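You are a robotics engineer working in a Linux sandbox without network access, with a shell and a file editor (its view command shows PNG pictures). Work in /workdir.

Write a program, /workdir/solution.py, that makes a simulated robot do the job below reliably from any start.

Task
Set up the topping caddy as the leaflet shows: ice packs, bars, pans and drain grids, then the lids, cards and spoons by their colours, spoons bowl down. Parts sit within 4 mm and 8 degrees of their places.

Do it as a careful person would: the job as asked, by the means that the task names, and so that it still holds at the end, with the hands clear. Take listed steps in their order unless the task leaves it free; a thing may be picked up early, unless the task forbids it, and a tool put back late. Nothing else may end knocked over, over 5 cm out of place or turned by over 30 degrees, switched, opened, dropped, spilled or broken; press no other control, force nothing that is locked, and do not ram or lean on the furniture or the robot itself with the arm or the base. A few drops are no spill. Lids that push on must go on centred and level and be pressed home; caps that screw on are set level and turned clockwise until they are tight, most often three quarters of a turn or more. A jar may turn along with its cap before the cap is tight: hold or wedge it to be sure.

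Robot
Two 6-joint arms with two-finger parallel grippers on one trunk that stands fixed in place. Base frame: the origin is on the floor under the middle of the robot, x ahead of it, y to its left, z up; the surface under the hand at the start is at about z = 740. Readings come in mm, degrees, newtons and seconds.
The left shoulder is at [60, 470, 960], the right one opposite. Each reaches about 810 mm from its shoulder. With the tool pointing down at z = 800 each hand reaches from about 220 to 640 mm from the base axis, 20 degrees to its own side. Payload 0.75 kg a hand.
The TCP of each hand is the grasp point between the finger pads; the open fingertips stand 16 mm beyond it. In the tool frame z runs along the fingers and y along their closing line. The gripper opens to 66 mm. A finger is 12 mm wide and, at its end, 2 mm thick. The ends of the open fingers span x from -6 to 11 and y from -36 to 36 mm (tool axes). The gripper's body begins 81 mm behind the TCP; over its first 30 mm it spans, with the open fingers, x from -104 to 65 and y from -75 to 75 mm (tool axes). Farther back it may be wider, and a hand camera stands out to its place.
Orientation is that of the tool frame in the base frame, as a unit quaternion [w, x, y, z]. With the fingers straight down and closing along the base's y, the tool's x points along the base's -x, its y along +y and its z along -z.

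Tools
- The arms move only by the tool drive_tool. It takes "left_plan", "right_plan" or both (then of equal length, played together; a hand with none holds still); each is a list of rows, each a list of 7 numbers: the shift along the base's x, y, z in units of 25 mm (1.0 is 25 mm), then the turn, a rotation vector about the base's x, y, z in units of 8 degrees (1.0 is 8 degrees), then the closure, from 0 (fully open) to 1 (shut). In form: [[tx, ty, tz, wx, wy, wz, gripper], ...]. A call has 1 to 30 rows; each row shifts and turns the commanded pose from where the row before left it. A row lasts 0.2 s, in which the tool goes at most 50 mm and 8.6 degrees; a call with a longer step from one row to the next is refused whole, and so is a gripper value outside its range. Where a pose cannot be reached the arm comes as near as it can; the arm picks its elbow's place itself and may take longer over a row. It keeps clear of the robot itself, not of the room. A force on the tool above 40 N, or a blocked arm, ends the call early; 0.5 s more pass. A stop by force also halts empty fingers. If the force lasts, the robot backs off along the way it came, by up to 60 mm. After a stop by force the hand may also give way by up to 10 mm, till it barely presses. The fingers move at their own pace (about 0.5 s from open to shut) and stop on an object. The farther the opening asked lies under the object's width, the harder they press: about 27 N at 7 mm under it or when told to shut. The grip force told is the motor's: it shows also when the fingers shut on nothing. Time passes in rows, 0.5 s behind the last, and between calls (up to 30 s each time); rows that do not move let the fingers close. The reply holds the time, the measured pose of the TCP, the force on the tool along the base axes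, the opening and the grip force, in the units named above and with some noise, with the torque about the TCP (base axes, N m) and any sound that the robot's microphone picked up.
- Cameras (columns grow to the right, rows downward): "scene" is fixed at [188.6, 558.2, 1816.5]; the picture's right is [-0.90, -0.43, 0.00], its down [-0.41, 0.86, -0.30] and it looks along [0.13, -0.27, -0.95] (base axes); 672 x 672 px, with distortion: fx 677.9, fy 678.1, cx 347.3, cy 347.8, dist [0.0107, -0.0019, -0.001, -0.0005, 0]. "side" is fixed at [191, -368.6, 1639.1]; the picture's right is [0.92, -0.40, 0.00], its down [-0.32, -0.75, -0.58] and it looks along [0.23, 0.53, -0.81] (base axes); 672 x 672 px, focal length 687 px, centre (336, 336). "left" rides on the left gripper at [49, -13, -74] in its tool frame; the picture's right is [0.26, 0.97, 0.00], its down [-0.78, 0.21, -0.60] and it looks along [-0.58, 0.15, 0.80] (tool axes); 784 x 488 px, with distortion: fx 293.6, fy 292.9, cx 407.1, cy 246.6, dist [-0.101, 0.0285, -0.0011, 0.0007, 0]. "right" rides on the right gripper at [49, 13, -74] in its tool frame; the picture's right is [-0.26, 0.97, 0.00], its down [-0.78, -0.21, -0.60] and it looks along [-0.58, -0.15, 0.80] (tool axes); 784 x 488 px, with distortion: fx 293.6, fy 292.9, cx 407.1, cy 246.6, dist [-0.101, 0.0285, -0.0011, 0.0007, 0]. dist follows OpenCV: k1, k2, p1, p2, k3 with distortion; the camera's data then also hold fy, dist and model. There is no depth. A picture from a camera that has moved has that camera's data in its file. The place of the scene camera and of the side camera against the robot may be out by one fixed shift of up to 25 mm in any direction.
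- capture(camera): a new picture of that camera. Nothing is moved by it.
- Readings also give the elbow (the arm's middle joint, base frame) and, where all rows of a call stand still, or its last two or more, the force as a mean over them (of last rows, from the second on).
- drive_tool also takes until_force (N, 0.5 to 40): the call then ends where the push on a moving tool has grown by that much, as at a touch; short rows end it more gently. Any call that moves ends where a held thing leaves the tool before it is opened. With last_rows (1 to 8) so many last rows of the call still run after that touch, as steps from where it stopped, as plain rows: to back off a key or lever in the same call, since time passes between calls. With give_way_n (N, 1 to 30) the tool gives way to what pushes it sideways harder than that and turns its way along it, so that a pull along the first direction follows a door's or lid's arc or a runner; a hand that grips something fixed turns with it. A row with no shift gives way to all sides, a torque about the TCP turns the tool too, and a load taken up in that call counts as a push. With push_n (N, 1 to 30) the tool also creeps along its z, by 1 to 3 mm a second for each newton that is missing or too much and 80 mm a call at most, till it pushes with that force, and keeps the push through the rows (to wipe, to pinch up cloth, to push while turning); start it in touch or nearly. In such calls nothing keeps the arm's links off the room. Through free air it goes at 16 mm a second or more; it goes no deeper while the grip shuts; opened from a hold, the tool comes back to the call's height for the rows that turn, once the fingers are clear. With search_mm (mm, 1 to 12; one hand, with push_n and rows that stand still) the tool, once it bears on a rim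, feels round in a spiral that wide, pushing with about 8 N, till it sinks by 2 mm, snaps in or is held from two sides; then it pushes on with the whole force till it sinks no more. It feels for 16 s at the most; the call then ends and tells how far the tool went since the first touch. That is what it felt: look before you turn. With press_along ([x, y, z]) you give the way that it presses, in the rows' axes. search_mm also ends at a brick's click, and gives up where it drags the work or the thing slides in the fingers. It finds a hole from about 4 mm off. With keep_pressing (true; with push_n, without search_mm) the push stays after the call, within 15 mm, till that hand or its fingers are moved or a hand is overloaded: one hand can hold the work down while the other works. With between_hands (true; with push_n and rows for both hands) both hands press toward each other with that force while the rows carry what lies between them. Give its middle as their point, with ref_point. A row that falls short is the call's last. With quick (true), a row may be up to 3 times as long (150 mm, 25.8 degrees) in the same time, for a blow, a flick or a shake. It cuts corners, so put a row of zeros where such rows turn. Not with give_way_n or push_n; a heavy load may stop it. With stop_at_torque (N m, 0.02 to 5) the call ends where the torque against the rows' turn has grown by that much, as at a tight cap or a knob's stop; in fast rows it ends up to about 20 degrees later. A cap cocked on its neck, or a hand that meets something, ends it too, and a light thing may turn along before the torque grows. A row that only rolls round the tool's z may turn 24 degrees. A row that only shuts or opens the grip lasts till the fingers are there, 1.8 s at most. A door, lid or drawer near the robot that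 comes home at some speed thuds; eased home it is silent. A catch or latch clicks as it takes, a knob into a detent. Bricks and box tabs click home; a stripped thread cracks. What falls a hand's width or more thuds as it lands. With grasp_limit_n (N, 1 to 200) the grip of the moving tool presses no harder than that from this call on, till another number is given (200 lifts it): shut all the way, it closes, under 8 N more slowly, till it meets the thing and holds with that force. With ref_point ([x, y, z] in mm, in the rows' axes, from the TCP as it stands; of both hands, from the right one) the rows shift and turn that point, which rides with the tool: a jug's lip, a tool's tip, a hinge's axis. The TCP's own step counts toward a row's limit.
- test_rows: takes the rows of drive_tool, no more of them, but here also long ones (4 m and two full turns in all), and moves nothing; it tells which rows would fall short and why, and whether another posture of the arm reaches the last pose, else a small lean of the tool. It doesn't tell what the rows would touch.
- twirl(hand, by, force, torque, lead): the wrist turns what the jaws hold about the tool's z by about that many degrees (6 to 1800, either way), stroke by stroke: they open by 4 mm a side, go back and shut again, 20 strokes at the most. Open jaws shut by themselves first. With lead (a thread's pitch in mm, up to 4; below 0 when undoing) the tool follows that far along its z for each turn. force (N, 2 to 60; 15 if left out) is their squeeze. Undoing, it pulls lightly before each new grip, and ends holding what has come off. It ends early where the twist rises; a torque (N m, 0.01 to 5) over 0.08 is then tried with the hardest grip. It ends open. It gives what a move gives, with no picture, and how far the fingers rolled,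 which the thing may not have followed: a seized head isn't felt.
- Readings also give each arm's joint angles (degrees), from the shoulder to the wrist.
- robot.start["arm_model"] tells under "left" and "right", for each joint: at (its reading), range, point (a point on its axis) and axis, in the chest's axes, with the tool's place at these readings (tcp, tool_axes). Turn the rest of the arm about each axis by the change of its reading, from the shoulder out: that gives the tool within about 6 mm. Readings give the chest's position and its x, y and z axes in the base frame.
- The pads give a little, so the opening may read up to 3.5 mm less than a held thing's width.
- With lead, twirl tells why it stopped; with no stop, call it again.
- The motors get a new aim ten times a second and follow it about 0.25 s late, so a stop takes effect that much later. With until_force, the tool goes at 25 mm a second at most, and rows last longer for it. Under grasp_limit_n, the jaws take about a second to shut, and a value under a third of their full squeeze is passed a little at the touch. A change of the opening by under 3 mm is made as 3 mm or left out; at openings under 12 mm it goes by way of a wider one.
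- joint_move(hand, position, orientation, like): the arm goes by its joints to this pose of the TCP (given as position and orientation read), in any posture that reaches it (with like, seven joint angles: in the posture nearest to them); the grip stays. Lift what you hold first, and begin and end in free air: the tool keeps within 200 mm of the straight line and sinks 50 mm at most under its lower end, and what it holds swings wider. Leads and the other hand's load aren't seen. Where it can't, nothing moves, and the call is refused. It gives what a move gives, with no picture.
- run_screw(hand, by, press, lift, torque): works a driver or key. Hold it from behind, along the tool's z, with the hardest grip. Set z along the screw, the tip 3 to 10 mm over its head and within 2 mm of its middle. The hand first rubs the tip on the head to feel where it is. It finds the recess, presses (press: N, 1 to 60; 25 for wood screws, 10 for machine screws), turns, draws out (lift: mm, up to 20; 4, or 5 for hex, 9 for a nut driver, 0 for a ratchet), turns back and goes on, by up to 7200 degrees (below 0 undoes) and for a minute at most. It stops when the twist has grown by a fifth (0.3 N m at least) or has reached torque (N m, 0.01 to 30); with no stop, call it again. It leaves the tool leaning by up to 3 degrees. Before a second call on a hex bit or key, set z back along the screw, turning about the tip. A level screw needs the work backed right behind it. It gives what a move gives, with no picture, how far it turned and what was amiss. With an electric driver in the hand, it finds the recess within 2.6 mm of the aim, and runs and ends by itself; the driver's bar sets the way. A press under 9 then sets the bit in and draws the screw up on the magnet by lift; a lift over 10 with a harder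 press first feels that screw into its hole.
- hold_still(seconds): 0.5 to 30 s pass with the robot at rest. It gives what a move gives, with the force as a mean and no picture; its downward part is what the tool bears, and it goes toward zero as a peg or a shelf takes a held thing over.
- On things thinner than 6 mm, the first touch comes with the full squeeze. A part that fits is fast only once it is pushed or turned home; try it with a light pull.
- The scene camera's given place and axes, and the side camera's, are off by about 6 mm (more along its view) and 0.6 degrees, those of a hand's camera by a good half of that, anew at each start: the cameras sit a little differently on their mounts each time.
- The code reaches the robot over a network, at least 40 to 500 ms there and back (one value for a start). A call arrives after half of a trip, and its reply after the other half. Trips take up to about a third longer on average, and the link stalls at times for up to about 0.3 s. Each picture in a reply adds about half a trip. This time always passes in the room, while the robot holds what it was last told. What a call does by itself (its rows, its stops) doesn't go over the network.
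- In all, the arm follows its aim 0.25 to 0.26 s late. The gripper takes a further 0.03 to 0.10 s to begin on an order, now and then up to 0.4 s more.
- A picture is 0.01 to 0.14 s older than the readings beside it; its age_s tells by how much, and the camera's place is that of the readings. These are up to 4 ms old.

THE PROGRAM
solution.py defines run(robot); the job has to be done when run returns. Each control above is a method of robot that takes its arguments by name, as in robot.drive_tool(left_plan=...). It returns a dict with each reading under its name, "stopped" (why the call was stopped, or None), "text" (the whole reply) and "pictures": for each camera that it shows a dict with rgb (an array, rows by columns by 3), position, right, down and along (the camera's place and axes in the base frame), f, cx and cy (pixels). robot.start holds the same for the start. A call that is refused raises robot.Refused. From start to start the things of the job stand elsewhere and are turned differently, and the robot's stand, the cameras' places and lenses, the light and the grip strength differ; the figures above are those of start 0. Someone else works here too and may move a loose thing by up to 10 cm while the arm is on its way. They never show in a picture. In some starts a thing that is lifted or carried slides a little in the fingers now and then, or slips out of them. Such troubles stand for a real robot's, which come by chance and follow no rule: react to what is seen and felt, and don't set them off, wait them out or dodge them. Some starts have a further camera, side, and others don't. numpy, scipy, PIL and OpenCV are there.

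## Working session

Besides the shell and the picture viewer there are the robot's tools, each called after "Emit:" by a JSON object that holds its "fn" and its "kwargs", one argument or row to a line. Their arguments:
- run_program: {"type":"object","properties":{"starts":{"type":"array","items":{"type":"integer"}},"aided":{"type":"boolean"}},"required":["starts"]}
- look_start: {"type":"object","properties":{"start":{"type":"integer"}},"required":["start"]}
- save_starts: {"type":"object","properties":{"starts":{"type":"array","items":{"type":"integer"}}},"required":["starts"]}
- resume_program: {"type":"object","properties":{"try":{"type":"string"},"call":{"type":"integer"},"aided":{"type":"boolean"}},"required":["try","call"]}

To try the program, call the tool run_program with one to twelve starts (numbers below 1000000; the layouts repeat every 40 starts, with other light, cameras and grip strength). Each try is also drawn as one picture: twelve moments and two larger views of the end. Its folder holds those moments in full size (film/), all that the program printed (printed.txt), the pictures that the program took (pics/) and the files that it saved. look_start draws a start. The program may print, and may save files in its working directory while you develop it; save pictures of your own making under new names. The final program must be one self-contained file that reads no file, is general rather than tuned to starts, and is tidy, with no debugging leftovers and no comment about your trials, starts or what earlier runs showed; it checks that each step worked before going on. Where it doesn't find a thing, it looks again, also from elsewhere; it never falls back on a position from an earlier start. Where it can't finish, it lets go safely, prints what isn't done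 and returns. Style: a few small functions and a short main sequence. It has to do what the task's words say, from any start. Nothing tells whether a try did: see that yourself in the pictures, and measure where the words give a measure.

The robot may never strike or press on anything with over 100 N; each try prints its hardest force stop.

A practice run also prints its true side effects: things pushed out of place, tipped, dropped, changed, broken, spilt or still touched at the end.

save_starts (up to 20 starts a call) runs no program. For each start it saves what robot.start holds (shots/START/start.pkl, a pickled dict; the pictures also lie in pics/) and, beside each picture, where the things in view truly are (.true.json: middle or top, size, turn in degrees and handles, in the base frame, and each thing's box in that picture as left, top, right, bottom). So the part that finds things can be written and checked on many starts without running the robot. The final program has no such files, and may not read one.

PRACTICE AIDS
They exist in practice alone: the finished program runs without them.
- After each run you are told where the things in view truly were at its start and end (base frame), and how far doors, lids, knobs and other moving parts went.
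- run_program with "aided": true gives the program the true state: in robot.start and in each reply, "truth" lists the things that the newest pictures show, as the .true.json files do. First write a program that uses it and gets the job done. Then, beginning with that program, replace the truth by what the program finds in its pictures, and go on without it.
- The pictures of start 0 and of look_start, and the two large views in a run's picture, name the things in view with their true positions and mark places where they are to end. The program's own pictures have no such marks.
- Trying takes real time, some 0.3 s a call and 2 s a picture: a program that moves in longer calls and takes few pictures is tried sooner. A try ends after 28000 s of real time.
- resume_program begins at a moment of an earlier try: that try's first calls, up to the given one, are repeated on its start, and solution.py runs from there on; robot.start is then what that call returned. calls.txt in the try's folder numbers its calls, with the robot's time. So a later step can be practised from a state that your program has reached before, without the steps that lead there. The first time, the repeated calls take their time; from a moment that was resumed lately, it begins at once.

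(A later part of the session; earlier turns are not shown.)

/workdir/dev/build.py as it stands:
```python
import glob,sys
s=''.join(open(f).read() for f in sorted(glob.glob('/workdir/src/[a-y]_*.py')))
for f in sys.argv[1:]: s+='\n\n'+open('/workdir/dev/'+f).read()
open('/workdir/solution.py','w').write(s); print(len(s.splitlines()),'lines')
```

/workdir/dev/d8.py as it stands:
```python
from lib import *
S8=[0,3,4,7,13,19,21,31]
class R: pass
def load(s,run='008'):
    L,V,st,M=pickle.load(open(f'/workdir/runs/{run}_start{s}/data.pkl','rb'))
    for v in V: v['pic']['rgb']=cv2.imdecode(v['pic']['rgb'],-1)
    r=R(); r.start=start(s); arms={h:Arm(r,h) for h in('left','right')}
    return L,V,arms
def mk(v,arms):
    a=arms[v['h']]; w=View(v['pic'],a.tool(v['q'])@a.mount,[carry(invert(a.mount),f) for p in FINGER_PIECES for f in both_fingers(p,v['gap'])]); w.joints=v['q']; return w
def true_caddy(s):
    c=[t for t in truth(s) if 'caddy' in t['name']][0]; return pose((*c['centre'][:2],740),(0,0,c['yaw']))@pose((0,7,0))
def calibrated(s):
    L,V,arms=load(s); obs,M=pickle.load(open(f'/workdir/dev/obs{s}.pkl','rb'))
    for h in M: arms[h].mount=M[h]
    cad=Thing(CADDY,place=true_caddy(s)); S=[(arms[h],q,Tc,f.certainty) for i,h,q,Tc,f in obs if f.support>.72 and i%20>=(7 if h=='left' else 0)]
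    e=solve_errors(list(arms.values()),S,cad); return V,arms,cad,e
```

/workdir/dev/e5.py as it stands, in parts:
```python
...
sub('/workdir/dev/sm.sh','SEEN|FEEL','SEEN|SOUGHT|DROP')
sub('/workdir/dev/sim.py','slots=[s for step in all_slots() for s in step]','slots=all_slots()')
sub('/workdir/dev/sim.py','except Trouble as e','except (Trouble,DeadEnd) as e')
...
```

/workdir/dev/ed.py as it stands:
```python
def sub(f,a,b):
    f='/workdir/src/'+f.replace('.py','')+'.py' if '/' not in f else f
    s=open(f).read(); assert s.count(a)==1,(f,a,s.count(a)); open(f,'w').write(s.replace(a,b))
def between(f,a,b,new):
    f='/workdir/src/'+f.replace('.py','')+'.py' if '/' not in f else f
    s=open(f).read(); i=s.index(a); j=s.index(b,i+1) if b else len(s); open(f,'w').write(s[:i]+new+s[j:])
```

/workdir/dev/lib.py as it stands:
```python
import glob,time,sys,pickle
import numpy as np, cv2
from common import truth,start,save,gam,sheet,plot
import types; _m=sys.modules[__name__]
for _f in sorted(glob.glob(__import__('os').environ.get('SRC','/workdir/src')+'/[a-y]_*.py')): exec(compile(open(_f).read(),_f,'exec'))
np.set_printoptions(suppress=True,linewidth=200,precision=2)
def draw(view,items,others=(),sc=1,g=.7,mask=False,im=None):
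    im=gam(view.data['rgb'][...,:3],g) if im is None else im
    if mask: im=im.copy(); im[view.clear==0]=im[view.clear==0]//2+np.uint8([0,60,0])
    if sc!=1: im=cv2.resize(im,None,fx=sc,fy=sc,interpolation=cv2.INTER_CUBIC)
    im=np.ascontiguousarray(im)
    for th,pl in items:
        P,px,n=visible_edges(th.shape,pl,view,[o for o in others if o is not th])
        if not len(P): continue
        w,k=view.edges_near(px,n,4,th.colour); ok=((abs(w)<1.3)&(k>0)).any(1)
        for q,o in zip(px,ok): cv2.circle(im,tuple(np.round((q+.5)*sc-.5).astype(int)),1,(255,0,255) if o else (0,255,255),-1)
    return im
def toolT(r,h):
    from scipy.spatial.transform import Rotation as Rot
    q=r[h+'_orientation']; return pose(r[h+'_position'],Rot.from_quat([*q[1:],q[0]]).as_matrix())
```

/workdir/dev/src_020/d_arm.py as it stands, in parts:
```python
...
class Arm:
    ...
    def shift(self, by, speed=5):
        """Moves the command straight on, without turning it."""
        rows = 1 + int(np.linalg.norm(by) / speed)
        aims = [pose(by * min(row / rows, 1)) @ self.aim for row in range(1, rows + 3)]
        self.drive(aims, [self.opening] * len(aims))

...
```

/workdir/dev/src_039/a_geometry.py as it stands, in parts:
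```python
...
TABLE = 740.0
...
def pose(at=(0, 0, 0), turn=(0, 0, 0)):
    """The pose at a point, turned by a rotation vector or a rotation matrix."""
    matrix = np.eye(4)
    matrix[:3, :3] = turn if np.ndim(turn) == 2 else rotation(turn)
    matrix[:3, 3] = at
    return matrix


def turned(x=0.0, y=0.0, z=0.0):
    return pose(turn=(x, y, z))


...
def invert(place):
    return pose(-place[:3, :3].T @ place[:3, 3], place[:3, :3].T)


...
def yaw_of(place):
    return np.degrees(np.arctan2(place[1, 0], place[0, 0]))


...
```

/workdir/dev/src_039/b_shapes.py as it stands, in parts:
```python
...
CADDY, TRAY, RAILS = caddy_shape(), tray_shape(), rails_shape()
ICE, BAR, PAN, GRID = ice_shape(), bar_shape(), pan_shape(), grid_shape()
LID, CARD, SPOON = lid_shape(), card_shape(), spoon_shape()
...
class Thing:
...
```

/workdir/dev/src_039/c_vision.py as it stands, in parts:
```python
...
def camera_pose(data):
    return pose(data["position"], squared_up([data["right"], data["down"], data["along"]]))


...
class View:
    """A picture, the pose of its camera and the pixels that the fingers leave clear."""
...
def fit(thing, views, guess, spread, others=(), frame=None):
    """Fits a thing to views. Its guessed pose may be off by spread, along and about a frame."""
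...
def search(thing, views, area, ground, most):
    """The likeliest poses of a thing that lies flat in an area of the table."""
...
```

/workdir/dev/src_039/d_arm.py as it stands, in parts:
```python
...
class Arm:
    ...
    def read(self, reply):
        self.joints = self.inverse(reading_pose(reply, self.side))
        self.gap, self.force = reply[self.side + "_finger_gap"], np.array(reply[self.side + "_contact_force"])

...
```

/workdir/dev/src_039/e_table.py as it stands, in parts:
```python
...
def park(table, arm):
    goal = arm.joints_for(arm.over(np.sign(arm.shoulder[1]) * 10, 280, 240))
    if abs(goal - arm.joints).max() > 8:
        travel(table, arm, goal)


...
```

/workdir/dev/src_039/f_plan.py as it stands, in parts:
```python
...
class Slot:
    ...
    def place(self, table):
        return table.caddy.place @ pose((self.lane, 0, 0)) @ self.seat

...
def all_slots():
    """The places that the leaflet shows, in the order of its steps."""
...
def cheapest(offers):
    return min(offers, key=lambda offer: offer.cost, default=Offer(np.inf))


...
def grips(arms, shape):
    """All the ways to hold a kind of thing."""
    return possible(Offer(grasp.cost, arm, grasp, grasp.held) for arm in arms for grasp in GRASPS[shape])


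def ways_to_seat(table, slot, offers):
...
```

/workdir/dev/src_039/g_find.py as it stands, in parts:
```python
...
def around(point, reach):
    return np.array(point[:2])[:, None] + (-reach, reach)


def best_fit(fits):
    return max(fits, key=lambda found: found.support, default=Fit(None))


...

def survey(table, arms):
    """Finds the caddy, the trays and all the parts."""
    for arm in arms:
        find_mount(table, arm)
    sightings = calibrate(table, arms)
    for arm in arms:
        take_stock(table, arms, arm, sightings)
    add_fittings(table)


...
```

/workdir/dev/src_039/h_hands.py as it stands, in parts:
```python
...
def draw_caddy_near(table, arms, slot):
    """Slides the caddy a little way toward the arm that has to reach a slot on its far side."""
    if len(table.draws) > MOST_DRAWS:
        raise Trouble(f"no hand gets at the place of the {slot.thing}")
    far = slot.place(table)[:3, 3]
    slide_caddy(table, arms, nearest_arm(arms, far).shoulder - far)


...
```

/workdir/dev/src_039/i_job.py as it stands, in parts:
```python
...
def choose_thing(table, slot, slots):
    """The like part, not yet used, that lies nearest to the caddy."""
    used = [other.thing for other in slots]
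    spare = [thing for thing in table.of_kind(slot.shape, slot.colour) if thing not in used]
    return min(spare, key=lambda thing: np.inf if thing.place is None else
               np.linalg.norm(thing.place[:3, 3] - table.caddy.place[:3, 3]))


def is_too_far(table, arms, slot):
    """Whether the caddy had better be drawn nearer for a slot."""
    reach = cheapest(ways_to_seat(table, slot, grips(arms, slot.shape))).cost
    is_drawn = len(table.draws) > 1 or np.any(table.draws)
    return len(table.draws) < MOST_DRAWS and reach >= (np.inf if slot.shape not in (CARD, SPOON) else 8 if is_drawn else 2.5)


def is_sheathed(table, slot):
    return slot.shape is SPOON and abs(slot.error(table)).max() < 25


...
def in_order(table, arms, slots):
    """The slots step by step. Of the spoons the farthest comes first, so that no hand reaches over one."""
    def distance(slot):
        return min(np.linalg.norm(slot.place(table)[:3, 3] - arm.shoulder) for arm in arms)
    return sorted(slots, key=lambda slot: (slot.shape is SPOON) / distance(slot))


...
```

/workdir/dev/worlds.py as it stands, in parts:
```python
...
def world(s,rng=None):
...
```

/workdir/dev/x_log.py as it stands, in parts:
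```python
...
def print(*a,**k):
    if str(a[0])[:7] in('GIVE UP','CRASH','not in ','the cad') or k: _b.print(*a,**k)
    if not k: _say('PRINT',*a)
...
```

```bash
cd /workdir; cat > dev/ice.py <<'E'
import sys,glob,json,os,numpy as np
from PIL import Image
exec(''.join(open(f).read() for f in sorted(glob.glob('/workdir/src/*.py'))))
np.set_printoptions(suppress=True,linewidth=200,precision=1)
def load(f):
    x=json.load(open(f[:-3]+'json')); x['rgb']=np.array(Image.open(f).convert('RGB')); return x
for n in (130,133,187,191,194,221,224,231,245,247,275,284,298,300,302,324,327):
    d=load(f'/workdir/runs/040_start2140/pics/{n}_left.png'); v=View(d,camera_pose(d)); c=Thing(CADDY)
    gs=[g@turned(z=t) for _,g in search(c,[v],around((529,116),70),TABLE,3) for t in (0,180)]
    f=best_fit(fit(c,[v],g,(6,6,12,4,4,4)) for g in gs)
    if f.support<0.55: print(n,'no caddy %.2f'%f.support); continue
    c.place=f.place; out=[]
    for lane in (-50,50):
        g=c.place@pose((lane,0,12)); r=fit(Thing(ICE,'blue'),[v],g,(3,4,0.3,0.3,0.3,2),[c])
        out.append((round(float(r.support),2),r.count,(invert(c.place)@r.place)[:2,3]))
    print(n,'caddy %.2f'%f.support,out)
E
timeout 100 python dev/ice.py; cat dev/sim.py | head -70
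```

```text
130 caddy 0.59 [(0.0, 118, array([-50.,  -0.])), (0.99, 160, array([48.7,  1. ]))]
133 no caddy 0.36
187 no caddy 0.00
191 caddy 0.57 [(0.66, 114, array([-51.3,  -1.8])), (0.99, 160, array([49.1, -1. ]))]
194 caddy 0.61 [(0.62, 93, array([-52.6,   0. ])), (1.0, 95, array([48.6, -1.5]))]
221 no caddy 0.00
224 no caddy 0.21
231 no caddy 0.23
245 caddy 0.65 [(0.58, 130, array([-52.8,  -2.7])), (0.86, 122, array([48.6, -1.1]))]
247 no caddy 0.40
275 no caddy 0.00
284 no caddy 0.20
298 no caddy 0.37
300 caddy 0.70 [(0.0, 0, array([-50.,   0.])), (0.86, 35, array([49.4, -1.1]))]
302 no caddy 0.31
324 caddy 0.67 [(0.38, 138, array([-52.2,  -2.6])), (0.0, 0, array([50.,  0.]))]
327 caddy 0.60 [(0.0, 0, array([-50.,   0.])), (0.0, 0, array([50.,  0.]))]
"""sim.py START... : dry run of the flow with a kinematic stand-in robot and an oracle for the fits"""
import lib
from worlds import *
from scipy.spatial.transform import Rotation as Rot
import collections,traceback
cv2.setNumThreads(1)
V='-v' in sys.argv
class Fake:
    class Refused(Exception): pass
    def __init__(s,st): s.start=st; s.n=0; s.pics=0; s.rows=0; s.warn=collections.Counter()
    def bind(s,T,arms):
        s.T=T; s.arms={a.side:a for a in arms}; s.c={a.side:a.aim.copy() for a in arms}; s.q={a.side:a.joints.copy() for a in arms}; s.gap={a.side:66. for a in arms}
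        for a in arms: a.robot=s
    def reply(s):
        r=dict(stopped=None,text='',time_s=s.n)
        for h,a in s.arms.items():
            p=a.forward(s.q[h]); x=Rot.from_matrix(p[:3,:3]).as_quat(); r[h+'_position']=p[:3,3]; r[h+'_orientation']=[x[3],*x[:3]]; r[h+'_finger_gap']=s.gap[h]; r[h+'_contact_force']=[0,0,0]; r[h+'_finger_force']=0; r[h+'_joint angles']=[0]*7
        return r
    def drive_tool(s,**k):
        s.n+=1
        for key,rows in k.items():
            if not key.endswith('_plan'): continue
            h=key[:-5]; a=s.arms[h]; assert 1<=len(rows)<=30; rel=s.T.relief(); worst=99; s.rows+=len(rows)
            for r in rows:
                st=np.array(r[:6])*(25,25,25,8,8,8); assert np.linalg.norm(st[:3])<50 and np.linalg.norm(st[3:])<8.6 and 0<=r[6]<=1
                s.c[h]=stepped(s.c[h],st); c=a.inverse(s.c[h]); up,fo=np.sin(np.radians([c[1]+SHOULDER_BEND,c[1]+c[2]]))
                if np.linalg.norm(a.forward(c)[:3,3]-s.c[h][:3,3])>3 or (c<LOWEST-4).any() or (c>HIGHEST+4).any(): s.warn[f'limit {h} {s.slot} {np.flatnonzero((c<LOWEST-4)|(c>HIGHEST+4))}']+=1
                c-=np.array([0,-.85*up-.5*fo,-.6*fo,0,0,0]); f=np.array([.1,.45+.45*up,.35,.1,.1,.1]); s.q[h]=np.clip(s.q[h],c-f,c+f)
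                s.gap[h]=max(66*(1-r[6]),a.load.width-.7 if a.load else W.get(h,0))
                worst=min(worst,clearance(rel,a.tool(s.q[h]),hand_points(s.gap[h])) if not(r[6]==1 and not a.load) else 99)
            who=[f.name for f in traceback.extract_stack() if f.name in('take','lift','seat','put_down','hand_over','let_go','close_on','inspect','lower','hover','park','nudge','slide_caddy','look_from')]
            if worst<-2: s.warn[f'touch {s.slot} {"/".join(who)} {round(worst/5)*5}']+=1
        return s.reply()
    def capture(s,camera):
        s.pics+=1; a=s.arms[camera]; p=a.forward(s.q[camera])@a.nominal_mount
        return dict(pictures={camera:dict(s.start['pictures'][camera],position=p[:3,3],right=p[:3,0],down=p[:3,1],along=p[:3,2])})
def oracle(thing,views,guess,spread,others=(),frame=None): return Fit(guess,.9,100,np.eye(6))
lib.fit=oracle; SAID=collections.Counter(); lib.print=lambda *a:SAID.update([str(a[0])[:40]])
lib.spot_caddy=lambda T,a,v,r=0:Fit(T.caddy.place,.9,100)
W={}; _co=lib.close_on
def co(T,th,pl,o):
    W[o.arm.side]=o.grasp.width-.7
    try: _co(T,th,pl,o)
    finally: W.clear()
lib.close_on=co
for f in [a[2:] for a in sys.argv if a[:2]=='-x']: exec(compile(open(f).read(),f,'exec'),lib.__dict__)
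fill,all_slots=lib.fill,lib.all_slots
for st in [int(a) for a in sys.argv[1:] if a[0]!='-']:
    T,arms=world(st,np.random.default_rng(st)); F=Fake(start(st)); F.bind(T,arms); getattr(lib,'_S',{}).update(table=T,arms=arms,cad=dict(centre=[0,0])); t0=time.time(); slots=all_slots(); out=[]; F.slot=''
    for a in arms: park(T,a)
    for sl in in_order(T,arms,slots):
        sl.thing=choose_thing(T,sl,slots); F.slot=str(sl.thing); n=F.n
        if sl.shape is CARD and sl.colour=='yellow': p=sl.thing.place[:3,3].copy(); bring_cards_near(T,arms); out.append(str((sl.thing.place[:3,3]-p).round()))
        try: fill(T,arms,sl); out.append(str(F.n-n))
        except (Trouble,DeadEnd) as e:
            out.append('XX'); sl.thing.place=sl.place(T)
            for a in arms: a.load=None
    print(st,' '.join(out),'calls',F.n,'%.0fs'%(time.time()-t0),str(dict(F.warn))[:330],str(dict(SAID))[:200],flush=True); SAID.clear()
```

```bash
cd /workdir; cat > /tmp/e.py <<'E'
import sys; sys.path.insert(0,'/workdir/dev')
from ed import *
sub('i_job','''def is_sheathed(table, slot):''','''def bring_caddy_near(table, arms, slots):
    """Draws the caddy nearer, if its far side will call for that, while nothing can shift in it."""
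    for _ in range(2):
        far = [slot for slot in slots if slot.shape in (CARD, SPOON) and is_too_far(table, arms, slot)]
        try:
            return far and draw_caddy_near(table, arms, far[0])
        except Trouble as trouble:
            print(trouble)


def is_sheathed(table, slot):''')
sub('i_job','''    survey(table, arms)
''','''    survey(table, arms)
    bring_caddy_near(table, arms, in_order(table, arms, slots))
''')
E
python /tmp/e.py; python dev/build.py; cd dev; cat lib.py | head; cat > rc.py <<'E'
import lib
from worlds import *
cv2.setNumThreads(1)
for st in map(int,sys.argv[1:]):
    T,arms=world(st,np.random.default_rng(st)); slots=in_order(T,arms,lib.all_slots()); t=time.time()
    cs=[s for s in slots if s.shape in (CARD,SPOON)]
    reach=lambda s:round(float(cheapest(ways_to_seat(T,s,grips(arms,s.shape))).cost),1)
    a=[reach(s) for s in cs]; b=[]
    for s in slots:
        s.thing=choose_thing(T,s,slots)
        if s in cs: b.append(reach(s))
        s.thing.place=s.place(T)
    print(st,T.caddy.place[:2,3].round(),round(yaw_of(T.caddy.place)),a,b,'early',max(a)>=2.5,'late',max(b)>=2.5,'%.0fs'%(time.time()-t),flush=True)
E
(timeout 100 python rc.py $(seq 0 19) > /tmp/a.txt &); timeout 100 python rc.py $(seq 20 39) > /tmp/b.txt; sleep 3; cat /tmp/a.txt /tmp/b.txt
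```

```text
2373 lines
import glob,time,sys,pickle
import numpy as np, cv2
from common import truth,start,save,gam,sheet,plot
import types; _m=sys.modules[__name__]
for _f in sorted(glob.glob(__import__('os').environ.get('SRC','/workdir/src')+'/[a-y]_*.py')): exec(compile(open(_f).read(),_f,'exec'))
np.set_printoptions(suppress=True,linewidth=200,precision=2)
def draw(view,items,others=(),sc=1,g=.7,mask=False,im=None):
    im=gam(view.data['rgb'][...,:3],g) if im is None else im
    if mask: im=im.copy(); im[view.clear==0]=im[view.clear==0]//2+np.uint8([0,60,0])
    if sc!=1: im=cv2.resize(im,None,fx=sc,fy=sc,interpolation=cv2.INTER_CUBIC)
0 [419. 254.] -22 [0.3, 0.6, 0.4, 0.2, 0.2, 0.2] [0.3, 0.6, 0.4, 0.2, 0.2, 0.2] early False late False 5s
1 [461. 159.] 180 [0.3, 0.5, 0.5, 0.9, 0.1, 0.1] [0.3, 0.5, 0.5, 0.9, 0.1, 0.1] early False late False 5s
2 [467.  71.] -164 [0.3, 0.5, 0.5, 3.3, 0.9, 0.3] [0.3, 0.5, 0.5, 3.3, 0.9, 0.3] early True late True 5s
3 [473. 209.] 11 [0.3, 0.6, 0.4, 0.1, 0.1, 0.1] [0.3, 0.6, 0.4, 0.1, 0.1, 0.1] early False late False 4s
4 [515. 188.] 5 [0.4, 0.6, 1.0, 0.3, 0.1, 0.1] [0.4, 0.6, 1.0, 0.3, 0.1, 0.1] early False late False 4s
5 [514. 226.] -85 [0.3, 0.6, 0.4, 0.7, 0.2, 0.1] [0.3, 0.6, 0.4, 0.7, 0.2, 0.1] early False late False 5s
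6 [461. 130.] 83 [2.2, 0.5, 0.4, 0.1, 0.1, 0.0] [2.2, 0.5, 0.4, 0.1, 0.1, 0.0] early False late False 4s
7 [532. 111.] -91 [0.3, 0.6, 0.4, 4.8, 1.7, 0.7] [0.3, 0.6, 0.4, 4.8, 1.7, 0.7] early True late True 5s
8 [522. 102.] -88 [0.3, 0.6, 0.3, 5.1, 1.7, 0.7] [0.3, 0.6, 0.3, 5.1, 1.7, 0.7] early True late True 4s
9 [477. 109.] 15 [0.3, 0.6, 4.8, 0.1, 0.1, 0.0] [0.3, 0.6, 4.8, 0.1, 0.1, 0.0] early True late True 4s
10 [485. 118.] -93 [0.3, 0.6, 0.3, 1.9, 0.5, 0.2] [0.3, 0.6, 0.3, 1.9, 0.5, 0.2] early False late False 4s
11 [472. 161.] -101 [0.4, 0.6, 0.4, 0.5, 0.2, 0.1] [0.4, 0.6, 0.4, 0.5, 0.2, 0.1] early False late False 4s
12 [505. 108.] -78 [0.3, 0.6, 0.4, 4.3, 1.0, 0.2] [0.3, 0.6, 0.4, 4.3, 1.0, 0.2] early True late True 5s
13 [524. 117.] -81 [0.3, 0.6, 0.4, 5.2, 1.5, 0.3] [0.3, 0.6, 0.4, 5.2, 1.5, 0.3] early True late True 5s
14 [525.  95.] -97 [0.3, 0.6, 0.3, 4.7, 2.3, 1.1] [0.3, 0.6, 0.3, 4.7, 2.3, 1.1] early True late True 5s
15 [466. 224.] -21 [0.3, 0.6, 0.4, 0.2, 0.2, 0.2] [0.3, 0.6, 0.4, 0.2, 0.2, 0.2] early False late False 5s
16 [514. 116.] -101 [0.3, 0.6, 0.4, 2.6, 1.1, 0.7] [0.3, 0.6, 0.4, 2.6, 1.1, 0.7] early True late True 5s
17 [506.  72.] -84 [0.3, 0.5, 0.3, 5.7, 2.3, 0.6] [0.3, 0.5, 0.3, 5.7, 2.3, 0.6] early True late True 5s
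18 [477.  87.] -90 [0.3, 0.6, 0.3, 4.0, 0.9, 0.2] [0.3, 0.6, 0.3, 4.0, 0.9, 0.2] early True late True 5s
19 [544. 167.] 99 [inf, 1.6, 0.4, 0.4, 0.1, 0.0] [inf, 1.6, 0.4, 0.4, 0.1, 0.0] early True late True 4s
20 [522. 116.] 89 [inf, 11.9, 1.4, 0.4, 0.1, 0.0] [inf, inf, 1.4, 0.4, 0.1, 0.0] early True late True 3s
21 [480.  88.] -175 [0.2, 0.4, 0.4, 3.6, 0.9, 0.2] [0.2, 0.4, 0.4, 3.6, 0.9, 0.2] early True late True 4s
22 [434. 158.] -90 [0.3, 0.6, 0.3, 0.3, 0.1, 0.0] [0.3, 0.6, 0.3, 0.3, 0.1, 0.0] early False late False 5s
23 [475. 188.] -92 [0.4, 0.6, 0.4, 0.4, 0.1, 0.0] [0.4, 0.6, 0.4, 0.4, 0.1, 0.0] early False late False 5s
24 [425. 214.] -75 [0.3, 0.6, 0.4, 0.1, 0.1, 0.1] [0.3, 0.6, 0.4, 0.1, 0.1, 0.1] early False late False 5s
25 [561. 160.] -77 [0.3, 0.5, 0.4, 5.7, 1.6, 0.4] [0.3, 0.5, 0.4, 5.7, 1.6, 0.4] early True late True 5s
26 [473. 205.] -97 [0.4, 0.6, 0.4, 0.2, 0.1, 0.0] [0.4, 0.6, 0.4, 0.2, 0.1, 0.0] early False late False 5s
27 [463. 100.] 11 [0.3, 0.4, 3.2, 0.1, 0.1, 0.0] [0.3, 0.4, 3.2, 0.1, 0.1, 0.0] early True late True 4s
28 [510.  59.] -89 [0.3, 0.5, 0.3, 5.2, 3.4, 1.0] [0.3, 0.5, 0.3, 5.2, 3.4, 1.0] early True late True 4s
29 [482. 211.] -90 [0.3, 0.6, 0.4, 0.3, 0.1, 0.0] [0.3, 0.6, 0.4, 0.3, 0.1, 0.0] early False late False 4s
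30 [459. 229.] -90 [0.3, 0.6, 0.4, 0.1, 0.1, 0.0] [0.3, 0.6, 0.4, 0.1, 0.1, 0.0] early False late False 4s
31 [558. 194.] -175 [0.2, 0.4, 0.4, 2.6, 0.9, 0.1] [0.2, 0.4, 0.4, 2.6, 0.9, 0.1] early True late True 4s
32 [480. 181.] -87 [0.3, 0.6, 0.4, 0.7, 0.1, 0.1] [0.3, 0.6, 0.4, 0.7, 0.1, 0.1] early False late False 5s
33 [492. 105.] -102 [0.3, 0.6, 0.3, 1.9, 0.8, 0.4] [0.3, 0.6, 0.3, 1.9, 0.8, 0.4] early False late False 5s
34 [470. 158.] -97 [0.3, 0.6, 0.4, 0.6, 0.2, 0.1] [0.3, 0.6, 0.4, 0.6, 0.2, 0.1] early False late False 5s
35 [523. 214.] -87 [0.3, 0.6, 0.4, 0.9, 0.3, 0.1] [0.3, 0.6, 0.4, 0.9, 0.3, 0.1] early False late False 5s
36 [515. 221.] -91 [0.4, 0.6, 0.4, 0.6, 0.2, 0.1] [0.4, 0.6, 0.4, 0.6, 0.2, 0.1] early False late False 5s
37 [492.  69.] -176 [0.3, 0.4, 0.4, 5.9, 1.7, 0.4] [0.3, 0.4, 0.4, 6.0, 1.7, 0.4] early True late True 4s
38 [458. 147.] -161 [0.3, 0.6, 0.5, 0.8, 0.1, 0.0] [0.3, 0.6, 0.5, 0.8, 0.1, 0.0] early False late False 4s
39 [454. 155.] -85 [0.3, 0.6, 0.3, 0.7, 0.1, 0.1] [0.3, 0.6, 0.3, 0.7, 0.1, 0.1] early False late False 5s
```

```bash
cd /workdir; cat > /tmp/e.py <<'E'
import sys; sys.path.insert(0,'/workdir/dev')
from ed import *
s=open('/workdir/src/i_job.py').read()
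a=s.index('def bring_caddy_near'); b=s.index('def is_sheathed')
open('/workdir/src/i_job.py','w').write(s[:a]+'''def bring_caddy_near(table, arms, slots):
    """Draws the caddy nearer if its far side will call for that, before there is anything in it to shift."""
    for slot in in_order(table, arms, slots) * 2:
        try:
            if slot.shape in (CARD, SPOON) and is_too_far(table, arms, slot):
                return draw_caddy_near(table, arms, slot)
        except Trouble as trouble:
            print(trouble)


'''+s[b:])
sub('i_job','bring_caddy_near(table, arms, in_order(table, arms, slots))','bring_caddy_near(table, arms, slots)')
s=open('/workdir/dev/sim.py').read()
s=s.replace("    for a in arms: park(T,a)\n","    for a in arms: park(T,a)\n    lib.bring_caddy_near(T,arms,slots); out.append(str(np.round(T.draws).tolist()))\n").replace("'calls',F.n","str(np.round(T.draws).tolist()),'calls',F.n")
open('/workdir/dev/sim.py','w').write(s)
E
python /tmp/e.py; python dev/build.py; cd dev; (timeout 250 python sim.py 28 19 9 > /tmp/a.txt 2>&1 &); timeout 250 python sim.py 13 37 20 > /tmp/b.txt 2>&1; sleep 5; cat /tmp/a.txt /tmp/b.txt | cut -c1-500
```

```text
2373 lines
28 [[-32.0, -27.0, 0.0]] 41 23 20 19 22 21 22 39 21 20 19 18 18 [0. 0. 0.] 19 19 19 38 24 37 [[-32.0, -27.0, 0.0]] calls 472 56s {} {}
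19 [[-39.0, 14.0, 0.0]] 41 41 37 39 20 21 20 20 39 39 18 18 18 [-42.   0.   0.] 33 19 20 35 35 35 [[-39.0, 14.0, 0.0]] calls 561 67s {'touch blue ice pack take/look_from -5': 2} {}
9 [[-32.0, 27.0, 0.0]] 41 41 19 36 21 20 20 21 39 39 18 18 18 [0. 0. 0.] 19 19 19 35 35 35 [[-32.0, 27.0, 0.0]] calls 526 68s {} {}
13 [[-36.0, 21.0, 0.0]] 41 41 37 37 20 21 22 20 39 39 18 18 18 [0. 0. 0.] 19 20 19 35 37 37 [[-36.0, 21.0, 0.0]] calls 551 72s {} {}
37 [[-32.0, -27.0, 0.0]] 40 23 18 18 21 20 20 39 21 20 19 18 18 [0. 0. 0.] 19 19 19 35 35 35 [[-32.0, -27.0, 0.0]] calls 470 50s {} {}
20 [[-32.0, 27.0, 0.0]] 41 41 37 37 20 22 21 21 39 39 18 18 18 [0. 0. 0.] 19 20 20 35 35 35 [[-32.0, 27.0, 0.0]] calls 549 71s {} {}
```

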